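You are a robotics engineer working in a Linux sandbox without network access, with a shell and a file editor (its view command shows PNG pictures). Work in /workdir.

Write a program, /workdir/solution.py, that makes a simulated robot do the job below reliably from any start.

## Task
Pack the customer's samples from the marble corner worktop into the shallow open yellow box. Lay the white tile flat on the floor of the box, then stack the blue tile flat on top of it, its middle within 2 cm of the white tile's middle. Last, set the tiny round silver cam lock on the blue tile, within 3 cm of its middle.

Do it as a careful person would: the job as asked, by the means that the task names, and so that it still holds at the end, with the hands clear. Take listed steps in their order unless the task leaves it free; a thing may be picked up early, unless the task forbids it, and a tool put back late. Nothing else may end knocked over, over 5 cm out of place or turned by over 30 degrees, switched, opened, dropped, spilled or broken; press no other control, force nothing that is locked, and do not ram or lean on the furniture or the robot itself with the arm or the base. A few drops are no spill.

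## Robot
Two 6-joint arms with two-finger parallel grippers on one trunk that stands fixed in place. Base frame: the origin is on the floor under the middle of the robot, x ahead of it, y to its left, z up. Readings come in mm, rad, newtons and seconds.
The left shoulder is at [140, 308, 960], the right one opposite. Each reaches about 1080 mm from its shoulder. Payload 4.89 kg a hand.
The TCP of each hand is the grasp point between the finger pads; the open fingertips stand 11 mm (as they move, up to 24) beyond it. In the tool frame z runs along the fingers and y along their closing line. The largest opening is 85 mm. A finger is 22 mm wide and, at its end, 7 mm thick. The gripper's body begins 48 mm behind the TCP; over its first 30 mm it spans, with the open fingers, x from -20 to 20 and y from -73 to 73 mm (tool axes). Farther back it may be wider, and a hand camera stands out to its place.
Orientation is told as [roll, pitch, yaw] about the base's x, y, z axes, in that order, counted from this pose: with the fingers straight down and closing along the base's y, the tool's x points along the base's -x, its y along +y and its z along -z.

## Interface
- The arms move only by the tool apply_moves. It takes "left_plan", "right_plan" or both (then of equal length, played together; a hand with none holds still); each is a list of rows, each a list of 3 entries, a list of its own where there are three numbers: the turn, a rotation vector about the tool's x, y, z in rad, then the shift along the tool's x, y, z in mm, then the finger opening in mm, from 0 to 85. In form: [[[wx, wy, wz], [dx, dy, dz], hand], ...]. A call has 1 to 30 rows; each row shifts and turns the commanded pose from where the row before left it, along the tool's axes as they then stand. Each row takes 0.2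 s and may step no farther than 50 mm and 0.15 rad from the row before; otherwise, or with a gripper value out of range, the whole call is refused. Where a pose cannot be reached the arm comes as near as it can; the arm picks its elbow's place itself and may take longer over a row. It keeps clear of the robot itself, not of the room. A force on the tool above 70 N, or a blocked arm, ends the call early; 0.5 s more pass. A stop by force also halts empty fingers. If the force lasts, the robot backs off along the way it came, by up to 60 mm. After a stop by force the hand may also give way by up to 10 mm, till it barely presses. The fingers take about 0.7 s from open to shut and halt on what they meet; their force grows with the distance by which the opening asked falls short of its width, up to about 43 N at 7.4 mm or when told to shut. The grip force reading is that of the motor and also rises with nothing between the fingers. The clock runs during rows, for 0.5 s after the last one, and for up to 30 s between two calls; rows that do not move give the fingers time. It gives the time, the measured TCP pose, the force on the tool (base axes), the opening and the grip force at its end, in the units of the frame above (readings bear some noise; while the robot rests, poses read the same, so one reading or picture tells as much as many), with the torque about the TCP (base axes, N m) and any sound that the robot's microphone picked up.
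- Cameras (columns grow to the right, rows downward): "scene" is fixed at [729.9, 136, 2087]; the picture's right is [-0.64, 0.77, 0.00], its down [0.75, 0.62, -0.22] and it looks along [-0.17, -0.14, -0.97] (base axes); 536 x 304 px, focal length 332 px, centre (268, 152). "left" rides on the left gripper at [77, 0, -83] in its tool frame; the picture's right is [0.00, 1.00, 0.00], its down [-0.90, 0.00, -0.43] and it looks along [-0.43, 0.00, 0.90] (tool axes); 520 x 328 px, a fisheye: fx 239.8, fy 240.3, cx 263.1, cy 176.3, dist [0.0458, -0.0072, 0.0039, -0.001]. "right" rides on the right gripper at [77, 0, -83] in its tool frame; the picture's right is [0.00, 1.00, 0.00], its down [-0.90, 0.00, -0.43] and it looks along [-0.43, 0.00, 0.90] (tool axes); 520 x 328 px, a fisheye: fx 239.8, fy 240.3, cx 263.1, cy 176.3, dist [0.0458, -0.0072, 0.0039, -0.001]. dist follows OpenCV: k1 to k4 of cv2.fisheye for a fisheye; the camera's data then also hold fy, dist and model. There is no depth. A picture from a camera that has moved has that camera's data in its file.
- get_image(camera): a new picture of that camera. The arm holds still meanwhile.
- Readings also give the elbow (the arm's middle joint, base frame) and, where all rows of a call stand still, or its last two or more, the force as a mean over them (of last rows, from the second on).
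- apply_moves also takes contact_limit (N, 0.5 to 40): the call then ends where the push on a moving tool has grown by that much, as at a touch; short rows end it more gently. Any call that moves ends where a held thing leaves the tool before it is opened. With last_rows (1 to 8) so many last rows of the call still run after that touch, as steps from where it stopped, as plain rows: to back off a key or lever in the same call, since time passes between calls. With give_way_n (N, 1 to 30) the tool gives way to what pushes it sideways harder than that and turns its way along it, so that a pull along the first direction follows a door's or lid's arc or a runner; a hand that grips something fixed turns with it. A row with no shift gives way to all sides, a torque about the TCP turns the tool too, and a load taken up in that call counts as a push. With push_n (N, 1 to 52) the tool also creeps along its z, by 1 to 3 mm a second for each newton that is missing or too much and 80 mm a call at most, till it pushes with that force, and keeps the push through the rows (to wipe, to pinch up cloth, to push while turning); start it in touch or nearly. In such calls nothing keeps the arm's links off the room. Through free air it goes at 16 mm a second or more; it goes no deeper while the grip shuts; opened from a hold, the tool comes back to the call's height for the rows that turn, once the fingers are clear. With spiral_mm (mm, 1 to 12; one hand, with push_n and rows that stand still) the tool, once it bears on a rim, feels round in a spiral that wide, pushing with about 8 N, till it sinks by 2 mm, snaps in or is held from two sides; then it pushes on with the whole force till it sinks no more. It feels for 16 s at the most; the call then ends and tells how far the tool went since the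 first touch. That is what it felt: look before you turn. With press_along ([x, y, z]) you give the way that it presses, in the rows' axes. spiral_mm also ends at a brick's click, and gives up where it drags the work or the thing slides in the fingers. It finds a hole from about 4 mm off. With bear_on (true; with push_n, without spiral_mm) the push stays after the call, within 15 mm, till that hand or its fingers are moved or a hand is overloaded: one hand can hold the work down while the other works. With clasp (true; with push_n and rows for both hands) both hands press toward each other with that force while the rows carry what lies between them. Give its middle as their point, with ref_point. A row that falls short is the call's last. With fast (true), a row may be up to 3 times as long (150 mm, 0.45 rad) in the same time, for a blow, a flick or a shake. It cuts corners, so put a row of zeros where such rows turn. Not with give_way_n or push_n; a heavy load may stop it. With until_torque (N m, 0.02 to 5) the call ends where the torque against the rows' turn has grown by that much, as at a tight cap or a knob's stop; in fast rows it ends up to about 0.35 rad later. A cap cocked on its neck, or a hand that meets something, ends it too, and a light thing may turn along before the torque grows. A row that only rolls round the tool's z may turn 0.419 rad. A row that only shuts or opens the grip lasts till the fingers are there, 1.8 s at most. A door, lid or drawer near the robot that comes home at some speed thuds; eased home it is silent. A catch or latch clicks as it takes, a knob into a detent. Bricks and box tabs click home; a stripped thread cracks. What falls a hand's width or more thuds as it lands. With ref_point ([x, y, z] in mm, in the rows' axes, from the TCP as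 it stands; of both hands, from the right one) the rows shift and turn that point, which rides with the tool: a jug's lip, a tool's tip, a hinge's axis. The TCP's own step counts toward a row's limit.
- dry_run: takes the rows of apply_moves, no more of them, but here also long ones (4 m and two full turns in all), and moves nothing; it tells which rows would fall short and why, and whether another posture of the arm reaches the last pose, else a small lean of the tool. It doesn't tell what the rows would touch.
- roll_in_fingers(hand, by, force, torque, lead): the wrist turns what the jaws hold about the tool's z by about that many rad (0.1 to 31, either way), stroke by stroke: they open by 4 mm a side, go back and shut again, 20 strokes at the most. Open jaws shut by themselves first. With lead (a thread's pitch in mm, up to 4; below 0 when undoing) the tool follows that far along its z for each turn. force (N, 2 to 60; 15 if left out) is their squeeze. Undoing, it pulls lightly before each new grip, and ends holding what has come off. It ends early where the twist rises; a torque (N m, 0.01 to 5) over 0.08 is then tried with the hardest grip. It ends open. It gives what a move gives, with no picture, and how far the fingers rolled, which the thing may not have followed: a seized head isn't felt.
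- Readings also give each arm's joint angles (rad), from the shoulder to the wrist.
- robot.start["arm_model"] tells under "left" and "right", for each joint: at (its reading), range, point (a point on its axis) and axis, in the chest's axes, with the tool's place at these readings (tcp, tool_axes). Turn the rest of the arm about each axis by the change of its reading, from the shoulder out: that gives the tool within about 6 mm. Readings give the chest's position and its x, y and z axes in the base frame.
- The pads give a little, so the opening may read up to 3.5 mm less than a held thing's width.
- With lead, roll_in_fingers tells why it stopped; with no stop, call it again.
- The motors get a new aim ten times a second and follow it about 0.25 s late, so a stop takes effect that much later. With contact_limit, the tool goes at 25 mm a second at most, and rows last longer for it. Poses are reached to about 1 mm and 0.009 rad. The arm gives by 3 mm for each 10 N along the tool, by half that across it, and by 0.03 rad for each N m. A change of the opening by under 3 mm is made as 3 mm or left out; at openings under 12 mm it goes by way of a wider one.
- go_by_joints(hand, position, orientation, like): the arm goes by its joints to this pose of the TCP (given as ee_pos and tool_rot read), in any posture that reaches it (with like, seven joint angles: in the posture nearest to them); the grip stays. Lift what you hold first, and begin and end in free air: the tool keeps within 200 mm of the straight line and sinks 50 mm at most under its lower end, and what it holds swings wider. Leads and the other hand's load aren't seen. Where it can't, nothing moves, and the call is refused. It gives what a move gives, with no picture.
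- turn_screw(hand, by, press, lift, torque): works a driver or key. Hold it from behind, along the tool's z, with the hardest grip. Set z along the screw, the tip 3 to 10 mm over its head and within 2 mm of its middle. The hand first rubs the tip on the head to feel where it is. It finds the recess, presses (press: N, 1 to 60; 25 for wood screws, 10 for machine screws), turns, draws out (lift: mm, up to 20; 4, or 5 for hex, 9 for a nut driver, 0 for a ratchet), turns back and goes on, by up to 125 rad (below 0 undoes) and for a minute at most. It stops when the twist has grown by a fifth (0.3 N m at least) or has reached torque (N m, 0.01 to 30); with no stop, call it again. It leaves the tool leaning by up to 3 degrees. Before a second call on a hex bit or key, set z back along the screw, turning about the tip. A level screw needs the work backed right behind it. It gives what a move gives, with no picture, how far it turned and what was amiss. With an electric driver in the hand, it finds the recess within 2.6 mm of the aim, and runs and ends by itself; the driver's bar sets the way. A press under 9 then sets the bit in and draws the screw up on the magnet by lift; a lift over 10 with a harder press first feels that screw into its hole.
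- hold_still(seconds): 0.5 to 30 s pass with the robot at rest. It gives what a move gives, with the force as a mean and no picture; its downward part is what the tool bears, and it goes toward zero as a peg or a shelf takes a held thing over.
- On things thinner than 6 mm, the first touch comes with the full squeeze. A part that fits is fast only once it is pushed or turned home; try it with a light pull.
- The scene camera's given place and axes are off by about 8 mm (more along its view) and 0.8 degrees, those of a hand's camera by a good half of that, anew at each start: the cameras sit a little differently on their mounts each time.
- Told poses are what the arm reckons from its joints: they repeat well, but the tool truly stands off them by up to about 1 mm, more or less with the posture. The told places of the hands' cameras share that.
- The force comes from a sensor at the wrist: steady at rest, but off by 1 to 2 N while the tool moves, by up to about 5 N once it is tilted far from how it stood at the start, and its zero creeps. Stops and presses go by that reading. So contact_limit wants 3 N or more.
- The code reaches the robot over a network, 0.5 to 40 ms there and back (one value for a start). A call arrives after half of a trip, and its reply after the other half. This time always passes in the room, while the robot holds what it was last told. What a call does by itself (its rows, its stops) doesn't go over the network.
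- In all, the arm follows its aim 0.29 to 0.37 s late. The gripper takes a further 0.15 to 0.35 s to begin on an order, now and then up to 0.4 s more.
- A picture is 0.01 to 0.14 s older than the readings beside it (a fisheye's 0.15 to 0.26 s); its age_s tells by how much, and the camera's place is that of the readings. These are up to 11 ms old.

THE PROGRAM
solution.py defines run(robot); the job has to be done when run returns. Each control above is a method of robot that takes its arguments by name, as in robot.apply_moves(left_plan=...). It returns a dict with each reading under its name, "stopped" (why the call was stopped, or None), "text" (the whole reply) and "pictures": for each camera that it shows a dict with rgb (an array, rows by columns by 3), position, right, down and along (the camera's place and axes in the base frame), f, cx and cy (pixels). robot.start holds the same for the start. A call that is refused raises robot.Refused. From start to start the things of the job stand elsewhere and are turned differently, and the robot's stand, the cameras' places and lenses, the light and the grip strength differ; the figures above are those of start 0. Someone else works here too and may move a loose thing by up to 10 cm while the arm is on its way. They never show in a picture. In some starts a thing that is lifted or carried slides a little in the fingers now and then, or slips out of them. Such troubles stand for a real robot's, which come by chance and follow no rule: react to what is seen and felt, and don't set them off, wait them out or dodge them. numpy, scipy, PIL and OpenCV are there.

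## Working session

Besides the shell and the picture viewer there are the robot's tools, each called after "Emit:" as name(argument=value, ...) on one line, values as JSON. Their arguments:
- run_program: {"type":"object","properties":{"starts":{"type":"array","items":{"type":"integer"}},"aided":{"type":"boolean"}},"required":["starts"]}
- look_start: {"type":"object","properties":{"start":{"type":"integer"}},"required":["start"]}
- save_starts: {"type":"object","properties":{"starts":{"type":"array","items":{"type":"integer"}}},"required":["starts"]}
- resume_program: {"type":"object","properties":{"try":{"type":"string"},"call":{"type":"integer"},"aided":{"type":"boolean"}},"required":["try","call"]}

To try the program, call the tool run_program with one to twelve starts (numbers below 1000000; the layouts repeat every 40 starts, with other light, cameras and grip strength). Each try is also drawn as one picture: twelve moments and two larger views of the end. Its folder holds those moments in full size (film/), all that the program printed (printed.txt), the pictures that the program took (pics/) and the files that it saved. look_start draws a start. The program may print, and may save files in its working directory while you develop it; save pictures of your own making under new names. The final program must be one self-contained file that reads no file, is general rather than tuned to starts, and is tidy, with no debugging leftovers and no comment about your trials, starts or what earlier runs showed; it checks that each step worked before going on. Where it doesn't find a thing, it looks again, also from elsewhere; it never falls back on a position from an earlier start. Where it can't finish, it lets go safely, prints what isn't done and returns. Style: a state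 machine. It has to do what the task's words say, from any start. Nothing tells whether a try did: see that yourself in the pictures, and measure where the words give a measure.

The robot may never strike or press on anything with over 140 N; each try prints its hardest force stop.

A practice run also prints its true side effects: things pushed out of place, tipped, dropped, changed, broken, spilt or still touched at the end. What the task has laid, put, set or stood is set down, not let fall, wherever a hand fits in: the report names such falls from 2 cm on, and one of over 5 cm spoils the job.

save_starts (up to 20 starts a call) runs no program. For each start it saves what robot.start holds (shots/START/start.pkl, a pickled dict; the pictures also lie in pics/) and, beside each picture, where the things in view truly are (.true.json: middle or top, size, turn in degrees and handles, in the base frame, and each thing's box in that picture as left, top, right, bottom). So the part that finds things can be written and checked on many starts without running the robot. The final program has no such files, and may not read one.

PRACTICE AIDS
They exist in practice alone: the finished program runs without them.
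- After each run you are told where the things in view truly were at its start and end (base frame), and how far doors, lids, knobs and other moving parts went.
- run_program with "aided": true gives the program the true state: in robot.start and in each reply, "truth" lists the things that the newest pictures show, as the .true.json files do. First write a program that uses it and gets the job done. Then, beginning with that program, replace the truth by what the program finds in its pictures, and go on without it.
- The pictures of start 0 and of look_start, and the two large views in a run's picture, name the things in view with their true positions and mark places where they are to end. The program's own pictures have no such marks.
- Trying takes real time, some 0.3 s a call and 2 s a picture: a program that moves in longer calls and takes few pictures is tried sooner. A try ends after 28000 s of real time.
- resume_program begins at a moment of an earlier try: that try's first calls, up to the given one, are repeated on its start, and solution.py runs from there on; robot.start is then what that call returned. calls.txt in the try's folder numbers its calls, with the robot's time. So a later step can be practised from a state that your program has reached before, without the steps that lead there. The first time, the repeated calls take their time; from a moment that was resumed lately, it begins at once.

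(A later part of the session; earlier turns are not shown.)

```bash
cd /workdir; ls; cat src/1_head.py; cat src/3_room.py
```

```text
dev
pics
runs
shots
solution.py
src
src_019
src_030
src_033
src_038
start0
"""Packs the white tile, the blue tile and the cam lock into the yellow box.

The right hand's camera surveys the worktop, and the right hand does the carrying. Either hand may
push a tile to where it can be grasped. Lengths are in mm and angles in rad, in the base frame.

A tool pose is (x, y, z, yaw, tilt): the camera looks past the fingers along yaw, and a positive tilt
leans the wrist that way. A thing's pose is (x, y, z, yaw, pitch, roll) of the middle of its
underside, with its long side along yaw.
"""
import itertools
from collections import namedtuple
from enum import Enum, auto
from functools import cached_property

import cv2
import numpy as np
from scipy import ndimage
from scipy.optimize import least_squares
from scipy.spatial.transform import Rotation

rad = np.radians
UP = np.array([0.0, 0.0, 1.0, 0.0, 0.0])

# The kitchen. The worktop's height and near end are cautious first guesses, which the survey replaces.
WORKTOP_Z, WORKTOP_END_X = 930.0, 360.0
WALL_Y = -725.0
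# The wall cabinets: their underside, and for the near row and the far one with its open door where they
# begin (in x from the worktop's end) and how far they reach to the left.
CABINETS_Z = 1374.5
CABINET_ROWS = [(-16.5, -368.0), (330.0, np.inf)]
CLUTTER_HEIGHT = 170.0
BOX_FLOOR, BOX_WALL = 4.0, 5.0
# The most that a load is lifted above the worktop: enough to pass over the box's rim.
CARRY_HEIGHT = 48.5

# The hand: its largest opening, the camera's place in the tool frame, and the two tilts between
# which it turns a lock that has fallen over.
WIDE_OPEN = 85.0
CAMERA = np.array([77.0, 0.0, -83.0])
TURNING_TILTS = rad([-18, 50])


# ---------------------------------------------------------------- geometry

def wrap(angle, period=2 * np.pi):
    return (angle + period / 2) % period - period / 2


def heading(angle):
    return np.stack([np.cos(angle), np.sin(angle)], axis=-1)


def length(vectors):
    return np.linalg.norm(vectors, axis=-1)


def ramp(value, low, high):
    return np.clip((value - low) / (high - low), 0, 1)


def combinations(*choices):
    """Every way to take one of each kind of choice, as one array for each kind."""
    return np.array(list(itertools.product(*choices))).T


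def blur(image, sigma):
    return cv2.GaussianBlur(image, (0, 0), sigma)


def disc(radius):
    return cv2.getStructuringElement(cv2.MORPH_ELLIPSE, (2 * radius + 1, 2 * radius + 1))


def plane_grid(low, high, step, z):
    x, y = np.meshgrid(np.arange(low[0], high[0], step), np.arange(low[1], high[1], step), indexing="ij")
    return np.stack([x, y, np.full(x.shape, z)], axis=-1).astype(np.float32)


def tool_axes(poses):
    """The tool's x, y and z axes, as the columns of a matrix for each tool pose."""
    cy, sy, ct, st = np.cos(poses[..., 3]), np.sin(poses[..., 3]), np.cos(poses[..., 4]), np.sin(poses[..., 4])
    entries = [-cy * ct, -sy, -cy * st, -sy * ct, cy, -sy * st, st, 0 * st, -ct]
    return np.stack(entries, axis=-1).reshape(poses.shape[:-1] + (3, 3))


def thing_axes(poses):
    return Rotation.from_euler("ZYX", poses[..., 3:6].reshape(-1, 3)).as_matrix().reshape(poses.shape[:-1] + (3, 3))


def tool_points(poses, points):
    return poses[..., None, :3] + points @ np.swapaxes(tool_axes(poses), -1, -2)


def thing_points(poses, points):
    return poses[..., None, :3] + points @ np.swapaxes(thing_axes(poses), -1, -2)


def seen_from(pose, xy):
    """Places on the worktop, measured along and across a thing from its middle."""
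    shift = xy - pose[:2]
    return np.stack([shift @ heading(pose[3]), shift @ heading(pose[3] + np.pi / 2)], axis=-1)


def finger_tip(opening):
    """How far the fingertips stand beyond the TCP."""
    return np.interp(opening, [14, 30, 50, 75, 85], [23.7, 23.1, 20.5, 14.0, 10.4])


def tip_depth(opening, tilt):
    """How far the lowest corner of the fingertips lies below the TCP."""
    return finger_tip(opening) * np.cos(tilt) + 11 * np.abs(np.sin(tilt))


def hand_parts(opening):
    """Convex lumps that together enclose pads, knuckles, links and palm, in the tool frame."""
    gap, tip = opening / 2, finger_tip(opening)
    link = max(gap + 30, 50)
    prisms = [(11, [(gap, tip), (gap + 7, tip), (gap + 12, tip - 14), (gap + 13, tip - 38), (gap, tip - 38)]),
              (15, [(gap, tip - 38), (gap + 17, tip - 37), (gap + 26, tip - 44), (gap + 26, -50), (gap - 6, -50)]),
              (20, [(gap + 10, tip - 46), (link, -48), (link - 5, -65), (gap - 6, -65)]),
              (38, [(0, -66), (42, -66), (42, -85), (0, -85)])]
    return [np.array([(x, side * y, z) for x in (-half, 0, half) for y, z in profile])
            for half, profile in prisms for side in (-1, 1)]


def hand_points(opening):
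    camera = [(x, y, -68) for x in (60, 100) for y in (-24, 0, 24)]
    wrist = [(50 * np.cos(a), 50 * np.sin(a), z) for a in np.arange(4) * np.pi / 2 for z in (-120, -180)]
    return np.vstack(hand_parts(opening) + [camera, wrist])


def anneal(cost, seed, spread, rounds=8, size=150):
    """Minimises cost(candidates, progress) by sampling ever closer around the best so far."""
    random = np.random.default_rng(0)
    best = seed[None]
    for step in range(rounds):
        noise = random.normal(size=(size,) + seed.shape) * np.asarray(spread) * 0.68 ** step
        pool = np.concatenate([best, best[random.integers(len(best), size=size)] + noise])
        best = pool[np.argsort(cost(pool, step / (rounds - 1)))[:10]]
    return best


# ---------------------------------------------------------------- the worktop

class Room:
    """A chart of the worktop: how high it is, where it ends and what tall things stand on it."""

    LOW, HIGH, CELL = (200, -760), (1300, 520), 2.0

    def __init__(self, top):
        self.top, self.end_x = top, WORKTOP_END_X
        self.grid = plane_grid(self.LOW, self.HIGH, self.CELL, top)
        self.seen = np.zeros(self.grid.shape[:2] + (4,), bool)
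        self.bare = np.zeros(self.grid.shape[:2], bool)
        self.aisle = np.zeros(self.grid.shape[:2], bool)
        # How far each place is from anything tall, and how far inside the free part of the worktop.
        self.leeway = np.full(self.grid.shape[:2], 1000, np.float32)
        self.inset = np.zeros(self.grid.shape[:2], np.float32)

    def chart(self, *views):
        """Takes in more views. What is brown or dark is floor if it lies before a broad stretch of
        marble; behind one, dark is the sink and brown is something tall."""
        def broad(mask, kernel):
            return cv2.morphologyEx(mask.astype(np.uint8), cv2.MORPH_OPEN, kernel) > 0

        def distance_to(mask):
            return self.CELL * np.minimum(cv2.distanceTransform((~mask).astype(np.uint8), cv2.DIST_L2, 5), 500)

        def last_to_the_right(mask):
            return np.maximum.accumulate(np.where(mask, np.arange(mask.shape[1]), -1), axis=1)

        def hulls(mask):
            filled = np.zeros(mask.shape, np.uint8)
            for contour in cv2.findContours(mask.astype(np.uint8), cv2.RETR_EXTERNAL, cv2.CHAIN_APPROX_SIMPLE)[0]:
                if cv2.contourArea(contour) * self.CELL ** 2 > 2500:
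                    cv2.fillConvexPoly(filled, cv2.convexHull(contour), 1)
            return filled > 0

        sights = []
        for view in views:
            layers = cv2.merge([view.clear] + [view.classes[name] for name in ("pale", "brown", "dark")])
            found = view.sample(layers, self.grid) > 0.8
            sights.append(found & (found[..., 0] & (view.trust(self.grid) > 0.05))[..., None])
            self.seen |= sights[-1]
        seen, pale, brown, dark = np.moveaxis(self.seen, -1, 0)
        off = broad(brown | dark | ~seen, disc(6))
        stretches = ndimage.label(broad(~off, np.ones((60, 25), np.uint8)))[0]
        marble = stretches == 1 + np.bincount(stretches.ravel(), minlength=2)[1:].argmax()
        behind_edge = np.maximum.accumulate(marble, axis=0)
        # In front of the sink, the marble goes on to the left as a narrow strip.
        strip = broad((last_to_the_right(marble) > last_to_the_right(off)) & ~marble, np.ones((31, 75), np.uint8))
        for found in sights:
            # Pale patches that are narrow or framed in brown are labels, not marble.
            self.bare |= broad(found[..., 1] & ~hulls(found[..., 2] & behind_edge), disc(9))
        tall = hulls(broad(brown & ~self.bare & behind_edge, disc(3)))
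        self.leeway = distance_to(tall) - distance_to(~tall)
        self.inset = distance_to(~(behind_edge | strip) | self.aisle | tall | broad(off & ~pale, disc(14)))

    def measure_edges(self):
        """Finds where the worktop, and with it the row of wall cabinets, ends in front of the right arm, and
        the corner between its two runs, where pale cabinet fronts could be taken for marble."""
        x, y, free = self.grid[:, 0, 0], self.grid[0, :, 1], self.inset > 0
        fronts, sides = x[free.argmax(0)], y[-1 - free[:, ::-1].argmax(1)]
        self.end_x = float(np.median(fronts[np.abs(y + 300) < 130]))
        corner_x = np.quantile(fronts[np.abs(y - 170) < 170], 0.7)
        near_run = (x > self.end_x) & (x < corner_x)
        if near_run.any():
            self.aisle = (x[:, None] < corner_x) & (y > np.quantile(sides[near_run], 0.1))
            self.chart()

    def cells(self, points):
        return tuple(np.clip(((points[..., axis] - self.LOW[axis]) / self.CELL + 0.5).astype(int), 0,
                             self.grid.shape[axis] - 1) for axis in (0, 1))

    def at(self, layer, points):
        return layer[self.cells(points)]

    def heights(self, things, margin, open_box=True, clutter=CLUTTER_HEIGHT):
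        """The height of whatever is on top at each place, with the things grown by the margin."""
        ground = self.top + clutter * (1 - ramp(self.leeway, 10, 25))
        for thing in things:
            reach = thing.size[0] + 2 * abs(margin)
            low, high = (self.cells(thing.pose[:2] + side * reach) for side in (-1, 1))
            window = np.s_[low[0]:high[0] + 1, low[1]:high[1] + 1]
            places = self.grid[window][..., :2]
            depth = (thing.size[:2] / 2 - np.abs(seen_from(thing.pose, places))).min(-1)
            normal = thing_axes(thing.pose)[:, 2]
            z = thing.pose[2] + thing.size[2] - (places - thing.pose[:2]) @ normal[:2] / normal[2]
            if thing.name == "box" and open_box:
                z = np.where(depth > BOX_WALL + margin, thing.pose[2] + BOX_FLOOR, z)
            ground[window] = np.where(depth > -margin, np.maximum(ground[window], z), ground[window])
        return Ground(self, ground)


class Ground(namedtuple("Ground", "room layer")):
    def under(self, points):
        return self.room.at(self.layer, points)

    def gap(self, points):
        """How far the nearest of each set of points stands above the ground."""
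        return (points[..., 2] - self.under(points)).min(-1)


# ---------------------------------------------------------------- the arms

class Slipped(Exception):
    """The held thing has left the fingers."""


class Blocked(Exception):
    """A move met something that wasn't expected."""


class NoWay(Exception):
    """No clear way was found for a move."""


Links = namedtuple("Links", "spare_reach roll upper_arm_end elbow forearm_end housing wrist")


def effort(steps):
    """A measure in mm for steps between tool poses."""
    return np.hypot(length(steps[..., :3]), 120 * length(steps[..., 3:]))


def resample(path, step, turn):
    """Poses along a path, evenly spaced and no farther apart than step and turn."""
    path = np.asarray(path)
    steps = np.diff(path, axis=0)
    marks = np.r_[0, np.cumsum(np.maximum(length(steps[:, :3]) / step, length(steps[:, 3:]) / turn) + 1e-9)]
    stops = np.linspace(0, marks[-1], int(np.ceil(marks[-1])) + 1)
    return np.stack([np.interp(stops, marks, part) for part in path.T], axis=-1)


class Arm:
    def __init__(self, robot, side):
        self.robot, self.side, self.reading = robot, side, robot.start
        self.opening = WIDE_OPEN
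        self.load_width = None
        self.blocked_at = []
        model = robot.start["arm_model"][side]
        joints = np.array(model["point"]) + robot.start["chest position"]
        aside, wrist_axis = np.array(model["axis"][1]), np.array(model["axis"][5])
        self.base = joints[0]
        self.upper_arm, self.forearm = length(np.cross([joints[3] - joints[1], joints[4] - joints[3]], aside))
        self.offset = (joints[5] - joints[0]) @ aside
        self.link = abs((joints[6] - joints[5]) @ wrist_axis)
        self.hand = np.subtract(model["tcp"], model["point"][5]) @ model["tool_axes"][2]

    def read(self, name):
        return np.array(self.reading[f"{self.side}_{name}"], float)

    @property
    def axes(self):
        return Rotation.from_euler("xyz", self.read("tool_rot")).as_matrix() @ np.diag([-1.0, 1.0, -1.0])

    @property
    def pose(self):
        _, tilt, yaw = self.read("tool_rot")
        return self.unwound(np.r_[self.read("ee_pos"), yaw, tilt])

    def links(self, poses):
        """Where the arm stands for these tool poses."""
        axes = tool_axes(poses)
        wrist = poses[..., :3] - self.hand * axes[..., 2]
        out = wrist - self.base
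        azimuth = np.arctan2(out[..., 1], out[..., 0]) - np.arcsin(np.clip(self.offset / length(out[..., :2]), -1, 1))
        ahead = np.stack([np.cos(azimuth), np.sin(azimuth), 0 * azimuth], axis=-1)
        aside = np.cross(UP[:3], ahead)
        link = np.cross(axes[..., 2], aside)
        link /= length(link)[..., None]
        end = wrist - self.link * link - self.offset * aside
        span = length(end - self.base)
        bend = (self.upper_arm ** 2 + span ** 2 - self.forearm ** 2) / (2 * self.upper_arm * span)
        slope = (np.arcsin((end[..., 2] - self.base[2]) / span) + np.arccos(np.clip(bend, -1, 1)))[..., None]
        elbow = self.base + self.upper_arm * (np.cos(slope) * ahead + np.sin(slope) * UP[:3])
        turned = poses[..., 3] - azimuth
        roll = turned + wrap(-np.arctan2((link * axes[..., 1]).sum(-1), -(link * axes[..., 0]).sum(-1)) - turned)
        housing = wrist - (self.link + 40) * link
        return Links(self.upper_arm + self.forearm - span, roll, elbow + 135 * aside, elbow, end, housing, wrist)

    def unwound(self, poses):
        """The same poses, with the yaw that the last joint can turn to."""
        poses = np.array(poses, float)
        roll = self.links(poses).roll
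        poses[..., 3] += wrap(roll) - roll
        return poses

    def clearance(self, poses, ground):
        """How far the arm's links stay from the cabinets, the wall and the ground."""
        links = self.links(poses)
        shares = np.array([0, 0.14, 0.26, 0.42, 0.6, 0.8, 1, 1.06])[:, None]
        forearm = links.elbow[..., None, :] * (1 - shares) + links.forearm_end[..., None, :] * shares
        joints = np.stack([links.upper_arm_end, links.housing, links.wrist], axis=-2)
        balls = np.concatenate([forearm, joints], axis=-2)
        radii = np.array([64, 66, 63, 42, 42, 45, 66, 66, 70, 58, 66])
        gaps = [length(np.maximum(([ground.room.end_x + x, y, CABINETS_Z] - balls) * [1, -1, 1], 0))
                for x, y in CABINET_ROWS]
        gaps += [balls[..., 1] - WALL_Y, balls[..., 2] - ground.under(balls)]
        return (np.min(gaps, axis=0) - radii).min(-1)

    def strain(self, poses, ground):
        """By how many mm the poses overstep the arm's reach or bring its links too near the room."""
        links = self.links(poses)
        overstep = [2 - links.spare_reach, 200 * (np.abs(links.roll) - 2.98), -self.clearance(poses, ground),
                    200 * (poses[..., 4] - rad(62)), 200 * (rad(-30) - poses[..., 4])]
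        overstep += [25 - effort(poses - pose) for pose in self.blocked_at]
        return np.maximum(overstep, 0).sum(0)

    def strain_over(self, poses, ground, lift):
        """The worst strain between standing at the poses and standing this far above them."""
        return np.maximum(self.strain(poses, ground), self.strain(poses + lift * UP, ground))

    def trouble(self, poses, ground, opening, room=0.0):
        """The strain, plus the mm that the hand lacks to stand this far clear of the ground."""
        gap = ground.gap(tool_points(poses, hand_points(opening)))
        return self.strain(poses, ground) + np.maximum(room - gap, 0)

    def send(self, rows, **guard):
        """Plays the rows; tells whether they ended at a touch that was asked for."""
        self.reading = self.robot.apply_moves(**{f"{self.side}_plan": rows}, **guard)
        stopped = self.reading["stopped"] or ""
        self.check_load("left the tool" in stopped)
        if stopped and "as was asked" not in stopped:
            raise Blocked(stopped)
        return bool(stopped)

    def check_load(self, reported=False):
        if reported or self.load_width and self.read("width") < self.load_width - 5:
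            self.load_width = None
            raise Slipped

    def play(self, poses, **guard):
        position, axes, rows = self.read("ee_pos"), self.axes, []
        for pose in poses:
            share = 0
            while share < 1:
                spin = Rotation.from_matrix(axes.T @ tool_axes(pose)).as_rotvec()
                shift = axes.T @ (pose[:3] - position)
                share = min(1, 0.145 / (length(spin) + 1e-9), 48 / (length(shift) + 1e-9))
                rows.append([(share * spin).tolist(), (share * shift).tolist(), self.opening])
                position, axes = position + share * axes @ shift, axes @ Rotation.from_rotvec(share * spin).as_matrix()
        return any(self.send(rows[first:first + 30], **guard) for first in range(0, len(rows), 30))

    def follow(self, path, step=40.0, turn=0.12, **guard):
        """Goes through these poses from where the tool stands; tells whether it stopped at a touch.
        Where it is blocked, it backs off the way it came and keeps away from there afterwards."""
        poses = resample([self.pose, *path], step, turn)
        try:
            return self.play(poses[1:], **guard)
        except Blocked:
            self.blocked_at.append(self.pose)
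            came_by = resample(poses, 8, 0.04)
            self.play([came_by[max(effort(came_by - self.pose).argmin() - 5, 0)]])
            raise

    def feel_down(self, pose):
        return self.follow([pose], step=4, contact_limit=4)

    def grip(self, opening):
        self.opening = float(opening)
        self.send([[[0, 0, 0], [0, 0, 0], self.opening]])
        return float(self.read("width"))

    def shoot(self):
        self.reading = self.robot.hold_still(seconds=0.5)
        self.check_load()
        picture = self.robot.get_image(camera=self.side)["pictures"][self.side]
        return Shot(picture, self.read("ee_pos"), self.axes, float(self.read("width")))


def way_cost(paths, price):
    """price(paths) gives what each pose costs beside the way itself: (what must not be, what had better not be)."""
    faults, risks = price(paths)
    return (effort(np.diff(paths, axis=-2)) * (1 + risks + faults)[..., 1:]).sum(-1) + 60 * faults.max(-1)


def find_way(start, goal, price, spread):
    """The cheapest path from start to goal over three free corners. It searches harder while faults remain."""
    shares = np.linspace(0, 1, 12, endpoint=False)[:, None]

    def paths(corners):
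        ends = np.ones((len(corners), 1, 1))
        knots = np.concatenate([ends * start, corners, ends * goal], axis=1)
        legs = knots[:, :-1, None] * (1 - shares) + knots[:, 1:, None] * shares
        return np.concatenate([legs.reshape(len(corners), -1, 5), knots[:, -1:]], axis=1)

    def cost(corners, _=None):
        return way_cost(paths(corners), price)

    corners = np.linspace(start, goal, 5)[None, 1:-1]
    if cost(corners)[0] > effort(goal - start) + 10:
        for size, width in ((100, 1), (200, 1.6), (300, 1)):
            corners = anneal(cost, corners[0], width * np.array(spread), rounds=9, size=size)[:1]
            faults = price(paths(corners))[0][0]
            if faults.max() < max(faults[0], faults[-1]) + 1:
                break
    return paths(corners)[0]
```

```bash
cd /workdir; cat src/4_job.py | head -420
```

```text
# ---------------------------------------------------------------- the job

class Hold(namedtuple("Hold", "x z tilt")):
    """How a thing sits in the fingers: its underside's middle in the tool frame, and the tool's
    tilt at which it is level."""

    @classmethod
    def between(cls, tool, thing):
        x, _, z = (thing[:3] - tool[:3]) @ tool_axes(tool)
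        return cls(x, z, tool[4] - thing[4] * np.cos(tool[3] - thing[3]))

    def thing_pose(self, tool):
        return np.r_[tool[:3] + tool_axes(tool) @ [self.x, 0, self.z], tool[3], tool[4] - self.tilt, 0]

    def tool_poses(self, things):
        tools = np.concatenate([things[..., :4], np.full_like(things[..., :1], self.tilt)], axis=-1)
        tools[..., :3] -= tool_axes(tools) @ [self.x, 0, self.z]
        return tools

    def in_tool_frame(self, points):
        return [self.x, 0, self.z] + points @ tool_axes(np.array([0, 0, 0, 0, self.tilt]))

    def turned(self, tilt, radius):
        """The same hold on a round thing that is to be set down with the tool at another tilt."""
        up = radius * UP[:3]
        x, _, z = self.in_tool_frame(up) - up @ tool_axes(np.array([0, 0, 0, 0, tilt]))
        return Hold(x, z, tilt)


class Stroke(namedtuple("Stroke", "spot angle distance on_top")):
    """A way to slide a tile with shut fingertips: against a spot of its edge, or pressed on its top."""

    def result(self, pose):
        middle, yaw, steps = pose[:2].copy(), pose[3], 6
        step = heading(pose[3] + self.angle) * self.distance / steps
        for _ in range(steps):
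            lever = self.spot[0] * heading(yaw + np.pi / 2) - self.spot[1] * heading(yaw)
            turn = lever @ step / ((115 if self.on_top else 75) ** 2 + lever @ lever)
            middle, yaw = middle + step - turn * lever, yaw + turn
        return np.r_[middle, pose[2], yaw, 0, 0]


class State(Enum):
    PREPARE = auto()
    SURVEY = auto()
    CHOOSE = auto()
    LOCATE = auto()
    PUSH = auto()
    GRASP = auto()
    CARRY = auto()
    AIM = auto()
    SET_DOWN = auto()
    CHECK = auto()
    RECOVER = auto()
    FINISH = auto()


class Job:
    # Places on the worktop that the survey looks at: x, y, and the tool's yaw and tilt in degrees.
    SURVEY = [(540, -300, -20, 10), (800, -170, -45, 0), (780, -10, 0, 0), (620, -380, 50, 10), (600, -320, 110, 15),
              (560, -420, 155, 25), (760, -430, 155, 25), (820, -200, 165, 30), (850, 40, 170, 25), (850, 250, 190, 40),
              (1010, 10, 175, 40)]
    PARKED = {"left": (430, 510, 1035, 0, 0), "right": (410, -420, 1045, 0, 0)}
    # The tool's tilt, and its yaw counted from the arm's own direction, from upright to far reaching.
    PUSHING_POSTURES = rad([(0, 155), (20, 155), (35, 155), (47, 155), (47, 167), (52, 167), (55, 167)])
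    POSSIBLE_GRASP = 12.0

    def __init__(self, robot):
        self.left, self.right = Arm(robot, "left"), Arm(robot, "right")
        self.box = Thing("box", (200, 140, 35), sure=0.4)
        self.white = Thing("white tile", (150, 75, 8), sure=0.27)
        self.blue = Thing("blue tile", (150, 75, 8), sure=0.4)
        self.lock = Lock("cam lock", (14, 14, 12), sure=0.4)
        self.items = [self.white, self.blue, self.lock]
        self.room, self.mount = Room(WORKTOP_Z), np.zeros(6)
        self.last_view = None
        self.surveys = self.pushes = self.picks = self.aims = 0
        self.item = self.hold = self.target = None
        self.into_box = True
        self.felt = None
        self.taken_from, self.missed_grasps = [], []
        self.failures = (Blocked, NoWay, robot.Refused)

    def run(self):
        state, failed_moves = State.PREPARE, 0
        for _ in range(600):
            if state is State.FINISH or failed_moves > 10 or len(self.left.blocked_at + self.right.blocked_at) > 3:
                break
            try:
                state = getattr(self, state.name.lower())()
            except Slipped:
                print(f"The {self.item.name} slipped out of the fingers.")
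                state = State.RECOVER
            except self.failures as reason:
                print(f"A move in {state.name} failed: {reason}")
                failed_moves += 1
                state = State.RECOVER
        self.finish()

    # ------------------------------------------------------------ what is where

    def ground(self, margin, without=None, **options):
        things = [thing for thing in (self.box, *self.items) if thing is not without and thing.pose is not None]
        return self.room.heights(things, margin, **options)

    def in_box(self, item):
        if item.pose is None or self.box.pose is None:
            return False
        return bool((np.abs(seen_from(self.box.pose, item.pose[:2])) < self.box.size[:2] / 2).all())

    def neighbours(self, item):
        """The other items that lie loose on the worktop near this loose one."""
        loose = [other for other in self.items if other.pose is not None and not self.in_box(other)]
        if item not in loose:
            return []
        return [other for other in loose if other is not item
                and length(other.pose[:2] - item.pose[:2]) < (other.size[0] + item.size[0]) / 2 + 110]

    def support(self, item):
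        return (self.box, *self.items)[self.items.index(item)]

    def level_in_box(self, item):
        return self.room.top + BOX_FLOOR + sum(below.size[2] for below in self.items[:self.items.index(item)])

    def in_place(self, item):
        if not (self.in_box(item) and item.flat and item.upright) or abs(item.pose[2] - self.level_in_box(item)) > 3:
            return False
        if item is self.white:
            corners = seen_from(self.box.pose, thing_points(item.pose, item.sole)[:, :2])
            return bool((np.abs(corners) < self.box.size[:2] / 2 + 2).all())
        support = self.support(item)
        return self.in_place(support) and length(item.pose[:2] - support.pose[:2]) < (24 if item.small else 15)

    def move_box(self, pose):
        """Takes a new pose for the box; what lies in it goes along."""
        turn = 0 if self.box.pose is None else wrap(pose[3] - self.box.pose[3], np.pi)
        for item in filter(self.in_box, self.items):
            along, across = seen_from(self.box.pose, item.pose[:2])
            yaw = self.box.pose[3] + turn
            item.pose[:2] = pose[:2] + along * heading(yaw) + across * heading(yaw + np.pi / 2)
            item.pose[3] += turn
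        self.box.pose = pose

    def find(self, thing, views, centre, reach):
        """The likeliest sighting of the thing near the centre, at rest on what lies under it."""
        top = self.room.top
        if thing is self.box:
            return next(iter(thing.search(views, centre, reach, top)), Sighting(None, -1))
        under = [other for other in self.items[:self.items.index(thing)] if other.pose is not None]
        beneath = self.room.heights(under + [self.box] * (self.box.pose is not None), 0, clutter=0)
        found = []
        for level in {top, top if thing.pose is None else float(beneath.under(thing.pose))}:
            for pose, score in thing.search(views, centre, reach, level):
                rest = float(np.sort(beneath.under(thing_points(pose, 0.6 * thing.sole)))[len(thing.sole) // 2])
                if abs(rest - level) > 1:
                    pose[2] = rest
                    pose, score = thing.refine(pose, views, (5, 5, 0, 0.02 * (not thing.small), 0, 0))
                found.append(Sighting(pose, score))

        def merit(sighting):
            place = sighting.pose[:2]
            expected = thing.pose is not None and length(place - thing.pose[:2]) < 10
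            tried = sum(length(place - empty) < 8 for empty in thing.not_at)
            return sighting.score + 0.06 * expected - 0.2 * tried - 0.3 * (self.room.at(self.room.inset, place) == 0)

        best = max(found, key=merit, default=Sighting(None, -1))
        return best if thing.small or best.pose is None else self.allow_lean(thing, views, best)

    def allow_lean(self, tile, views, flat):
        """Lets a tile's sighting lean or lie higher, if it overlaps something that could bear it."""
        riders = list(filter(self.in_place, self.items[self.items.index(tile):]))
        others = [thing for thing in (self.box, *self.items) if thing.pose is not None and thing not in (tile, *riders)]
        around, ground = (self.room.heights(others, margin, clutter=0) for margin in (10, -3))
        if flat.score > 0.65 or np.ptp(around.under(thing_points(flat.pose, tile.sole))) < 3:
            return flat
        seeds = [(6, 0, 0), (18, 0.3, 0), (18, -0.3, 0), (20, 0, 0.6), (20, 0, -0.6)]
        leaning = [tile.refine(np.r_[flat.pose[:2], self.room.top + lift, flat.pose[3], pitch, roll], views,
                               (10, 10, 8, 0.08, 0.1, 0.18), ground=ground, rounds=10, size=200)
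                   for lift, pitch, roll in seeds]
        best = max(leaning, key=lambda sighting: sighting.score)
        apart = length(best.pose[4:]) > rad(3) or best.pose[2] > flat.pose[2] + 5
        return best if apart and best.score > flat.score + 0.08 else flat

    # ------------------------------------------------------------ looking

    def travel(self, arm, goal):
        """Takes the empty hand to a pose, round whatever is in the way."""
        ground = self.ground(10, open_box=False)
        headroom = 45 if any(thing.pose is None for thing in (self.box, *self.items)) else 8

        def price(poses):
            faults = arm.trouble(poses, ground, arm.opening, headroom)
            return faults, 0 * faults

        start, goal = arm.pose, arm.unwound(goal)
        drawn_in = np.r_[self.PARKED[arm.side][:3], (start[3] + goal[3]) / 2, 0]
        for stops in ((start, goal), (start, drawn_in, goal)):
            path = np.vstack([find_way(*leg, price, (70, 70, 20, 0.4, 0.2)) for leg in zip(stops, stops[1:])])
            faults, _ = price(path)
            if faults.max() < max(faults[0], faults[-1]) + 3:
                return arm.follow(path)
        raise NoWay("there is no clear way")

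    def get_clear(self, arm):
        """Moves the hand straight up or down to the nearest height at which the arm is clear of everything."""
        shifts = np.arange(-20.0, 62, 2)
        poses = arm.pose + shifts[:, None] * UP
        trouble = arm.trouble(poses, self.ground(10, open_box=False), arm.opening, 12)
        arm.follow([poses[(trouble + 0.1 * np.abs(shifts)).argmin()]], step=15)

    def move_to_best(self, poses, costs):
        """Takes the open right hand to the cheapest of these poses that is clear of everything."""
        arm = self.right
        poses = arm.unwound(poses)
        costs = costs + 60 * arm.trouble(poses, self.ground(10, open_box=False), WIDE_OPEN, 10)
        arm.opening = WIDE_OPEN
        self.travel(arm, poses[costs.argmin()])

    def point_at(self, spot, distance, yaw, tilt):
        """Points the hand at the spot, as nearly in the asked way as it can."""
        turns, tilts = rad([0, 25, -25, 50, -50, 90, -90, 135, -135, 180]), np.r_[tilt, rad([0, 15, 25, 35, 45])]
        scale, turn, tilts, short = combinations((1, 0.85, 0.7), turns, tilts, (0, 40, 80, 140, 200))
        toward_base = self.right.base[:2] - spot[:2]
        places = spot[:2] + short[:, None] * toward_base / length(toward_base)
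        poses = np.column_stack([places, spot[2] + 0 * short, yaw + turn, tilts])
        poses[:, :3] -= (distance * scale)[:, None] * tool_axes(poses)[..., 2]
        self.move_to_best(poses, 30 * np.abs(turn) + 60 * np.abs(tilts - tilt) + 80 * (1 - scale) + 0.7 * short)

    def look(self):
        self.last_view = View(self.right.shoot(), self.mount)
        self.room.chart(self.last_view)
        return self.last_view

    def look_at(self, spot, distance, yaw, tilt):
        self.point_at(spot, distance, yaw, tilt)
        return self.look()

    def look_along(self, spot, *directions):
        """Takes a picture with the camera close to the spot, in one of these directions from it."""
        which, yaw, tilt, distance = combinations(range(len(directions)), rad(np.arange(0, 360, 15)),
                                                  rad([0, 15, 30, 45]), (105, 115, 130, 150, 180))
        outward = np.array(directions)[which.astype(int)]
        poses = self.right.unwound(np.column_stack([spot + distance[:, None] * outward, yaw, tilt]))
        axes = tool_axes(poses)
        poses[:, :3] -= axes @ CAMERA
        down, aside, _ = np.einsum("ni,nij->jn", outward, axes)
        out_of_sight = (np.abs(aside) > 0.35) | (np.abs(down - 0.35) > 0.4)
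        self.move_to_best(poses, distance + 0.05 * effort(poses - self.right.pose) + 200 * out_of_sight)
        return self.look()

    def look_closely(self, thing, aside):
        """Looks at a loose item the way it is to be grasped, and at the box and its load from above."""
        if thing is self.box or self.in_place(thing):
            yaw = self.right.pose[3]
            yaw += wrap(self.box.pose[3] + np.pi / 2 - yaw, np.pi)
            return self.look_at(thing.pose[:3], 125, yaw + aside, rad(20))
        pose, _ = self.best_grasp(thing)
        return self.look_at(thing.pose[:3], 95, pose[3] + aside, 0 if thing.small else rad(20) if aside else pose[4])

    def pin_down(self, thing, views=()):
        """Looks at the thing, from more than one side if need be, until it shows where it was thought to be."""
        views, aside = list(views), 0
        for attempt in range(5):
            if attempt or not views:
                views = views[-1:] + [self.look_closely(thing, aside)]
            expected = thing.pose
            pose, score = self.find(thing, views, expected, 130)
            aside = rad(70) * (-1) ** attempt
            if score < 0.5 * thing.sure:
                continue
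            if thing is self.box:
                self.move_box(pose)
            thing.pose = pose
            if thing is self.lock:
                if self.inspect_lock():
                    return True
                thing.pose, views = expected, []
            elif length(pose[:2] - expected[:2]) > 15:
                aside = 0
            elif score > thing.sure and (len(views) > 1 or thing.flat):
                return True
        return False

    def inspect_lock(self):
        """Looks from close by where exactly the lock is and where its head points; tells whether it showed."""
        lock, (x, y, z) = self.lock, np.eye(3)
        view = self.look_along(lock.middle, z)
        standing = lock.trace(view, lock.STANDING, [np.pi])
        lying = lock.trace(view, lock.LYING, rad(np.arange(0, 180, 10)))
        if standing.score + lying.score < 0.95:
            lock.not_at.append(lock.pose[:2].copy())
            return False
        on_side = lying.score > standing.score - 0.24
        lock.pose = lying.pose if on_side else standing.pose
        lock.upright = not on_side and lock.shows_cross(view, lock.middle + 6 * z, x, y)
        if on_side:
            end = np.r_[heading(lock.pose[3]), 0]
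            view = self.look_along(lock.middle, (z + end) / np.sqrt(2), (z - end) / np.sqrt(2))
            end *= np.sign((view.eye - lock.middle) @ end)
            head = end if lock.shows_cross(view, lock.middle + z + 5.5 * end, z, np.cross(z, end)) else -end
            lock.pose[3] = np.arctan2(head[1], head[0])
        return True

    # ------------------------------------------------------------ planning

    def grasps(self, item, poses):
        """The ways to grasp the item at each of these poses: the tool's poses, and what each costs."""
        flips = rad(np.arange(0, 360, 30 if item.small else 180))
        offsets = (0, 3, -3, 6, -6) if item.small else (0, 15, -15, 30, -30, 45, -45)
        options = combinations(flips, rad([0, 10, -10, 20, -20, -25, 25, 30, 35]), offsets)
        if not item.upright:
            # From these two grasps, going to the other turning tilt brings the head up.
            options = np.c_[options, [(np.pi, 0), TURNING_TILTS, (-2, -4)]]
        flip, tilt, offset = options
        width = item.size[1]
        x, y, z, yaw, pitch, roll = poses.T[..., None]
        yaw, pitch = yaw + flip, pitch * np.cos(flip)
        along = offset * np.cos(pitch) + finger_tip(width) * np.sin(tilt)
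        z = z - offset * np.sin(pitch) - np.abs(roll) * width / 2 + 0.7 + tip_depth(width, tilt)
        tools = np.stack([x + along * np.cos(yaw), y + along * np.sin(yaw), z, yaw, tilt + 0 * z], axis=-1)
        tools = self.right.unwound(tools)
        points = tool_points(tools, np.vstack([*hand_parts(width)[:2], hand_points(self.opening_for(item))]))
        tight, roomy = self.ground(1.5, without=item), self.ground(8, without=item)
        shallow = np.maximum(0.5 - tight.gap(points), 0)
        tools[..., 2] += np.minimum(shallow, 3)
        cost = np.abs(tilt - pitch) / rad(10) + np.abs(offset) / offsets[1] + 0.2 * np.abs(self.right.links(tools).roll)
        if not item.upright:
            cost = np.where(np.isin(tilt, TURNING_TILTS), tilt - 8, cost + 4 * np.abs(np.sin(2 * flip)))
        cost += 1.5 * (roomy.gap(points) < -1) + 0.5 * np.minimum(shallow, 3)
        cost += 15 * (shallow > 3) + 15 * (np.abs(roll) > 0.25)
        for missed in self.missed_grasps:
            cost += 3 * (np.hypot(length(tools[..., :2] - missed[:2]), 45 * np.sin(tools[..., 3] - missed[3])) < 20)
        strain = self.right.strain_over(tools, tight, 18)
        cost += 15 * (strain > 0) + 15 * (strain > 5) + 0.1 * strain
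        # A good grasp also leaves the arm room to lift the item, and to hold it over the box.
        x, y, z, yaw = self.box.pose[:4]
        yaw, along = yaw + flips[:, None], offset + finger_tip(width) * np.sin(tilt)
        over_box = np.stack(np.broadcast_arrays(x + along * np.cos(yaw), y + along * np.sin(yaw),
                                                z + CARRY_HEIGHT + tip_depth(width, tilt), yaw, tilt), axis=-1)
        cost += np.minimum(2 * self.right.strain(self.right.unwound(over_box), tight).min(0), 5)
        return tools, cost + np.clip(-self.right.clearance(tools + CARRY_HEIGHT * UP, tight), 0, 3)

    def best_grasp(self, item):
        tools, costs = self.grasps(item, item.pose[None])
        return tools[0, costs.argmin()], costs.min()

    @staticmethod
    def opening_for(item):
        return min(item.size[1] + 22, WIDE_OPEN)

    def load_points(self):
        return np.vstack([self.hold.in_tool_frame(self.item.sole), hand_points(self.item.size[1])])

    def places_in_box(self):
        """Poses for the held item on its support, and what each costs."""
        item, box, support = self.item, self.box, self.support(self.item)
        to_middle = box.pose[:2] - support.pose[:2]
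        shares = np.array([0, 4, 8]) / max(length(to_middle), 8)
        turns = np.arange(12) * np.pi / 6 if item.small else (0, np.pi)
        yaws = [yaw + turn for yaw in {box.pose[3], support.pose[3]} for turn in turns]
        places = np.array([(*support.pose[:2] + share * to_middle, self.level_in_box(item), yaw, 0, 0)
                           for share in shares for yaw in yaws])
        return places, 3 * length(places[:, :2] - support.pose[:2])

    def free_places(self):
        """Poses for the held item on the bare worktop, and what each costs. The best are roomy, where the
        arm can grasp from all sides, and not where an item had to be taken from before."""
        spots = plane_grid((400, -520), (900, 100), 20, self.room.top).reshape(-1, 3)
        spots = spots[self.room.at(self.room.inset, spots) > 70]
        places = np.array([(*spot, yaw, 0, 0) for spot in spots for yaw in np.arange(12) * np.pi / 6])
        soles = thing_points(places, self.item.sole)
        crowded = sum(weight * (self.ground(margin, without=self.item).gap(soles) < -1)
                      for margin, weight in ((10, 2000), (30, 300), (60, 150), (100, 100)))
        awkward = 2 * np.maximum(length(places[:, :2] - self.right.base[:2] - (540, 120)) - 120, 0)
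        tried = sum(length(places[:, :2] - spot) < 50 for spot in self.taken_from)
        return places, crowded + awkward + 400 * tried

    def choose_target(self):
        """Picks where the held item goes; returns how much would be in the way there."""
        arm = self.right
        places, costs = self.places_in_box() if self.into_box else self.free_places()
        tools = arm.unwound(self.hold.tool_poses(places))
        ground = self.ground(1, without=self.item)
        sunk = np.maximum(-ground.gap(tool_points(tools, hand_points(self.opening_for(self.item)))) - 8, 0)
        lift = self.room.top + CARRY_HEIGHT - places[0, 2] if self.into_box else 18
        faults = sunk + arm.strain_over(tools, ground, lift)
        best = (costs + 100 * faults + 0.5 * effort(tools - arm.pose)).argmin()
        self.target = places[best]
        return faults[best]

    def carry_path(self):
        """A way for the held item to above its target. It keeps low and over the worktop, so that a
        slip does no harm, and enters the box over a wall that leaves room to take the item up again."""
        arm, room, points = self.right, self.room, self.load_points()
        ground = self.ground(15, without=self.item, open_box=False)
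        low_things = self.ground(15, without=self.item, open_box=False, clutter=0)
        # A tile needs more room than the lock, since it may sag in the fingers.
        clearance = 8 if self.item.small else 13
        lowest = Ground(room, np.maximum(low_things.layer + clearance, room.top + 14))

        def lifted(paths):
            """The paths as low as they can go, with ramps where they climb or sink."""
            level = paths * (1 - UP)
            z = -lowest.gap(tool_points(level, points))
            fall = 0.7 * np.cumsum(effort(np.diff(level, axis=-2, prepend=level[..., :1, :])), axis=-1)
            sinking = np.maximum.accumulate(z + fall, axis=-1) - fall
            climbing = np.maximum.accumulate((z - fall)[..., ::-1], axis=-1)[..., ::-1] + fall
            return level + UP * np.maximum(sinking, climbing)[..., None]

        def price(paths):
            poses = lifted(paths)
            middles = tool_points(poses, np.array([[self.hold.x, 0, self.hold.z]]))[..., 0, :]
            height = middles[..., 2] - room.top
            leeway = room.at(room.leeway, tool_points(poses, points)).min(-1)
            faults = 8 * arm.strain(poses, ground) + 2 * np.maximum(22 - leeway, 0)
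            faults += np.maximum(height - CARRY_HEIGHT, 0)
            near_edge = 1 - ramp(room.at(room.inset, middles), 10, 60)
            return faults, ramp(height, 14.5, 16) + 2 * ramp(height, 25, 43) + 25 * near_edge
```

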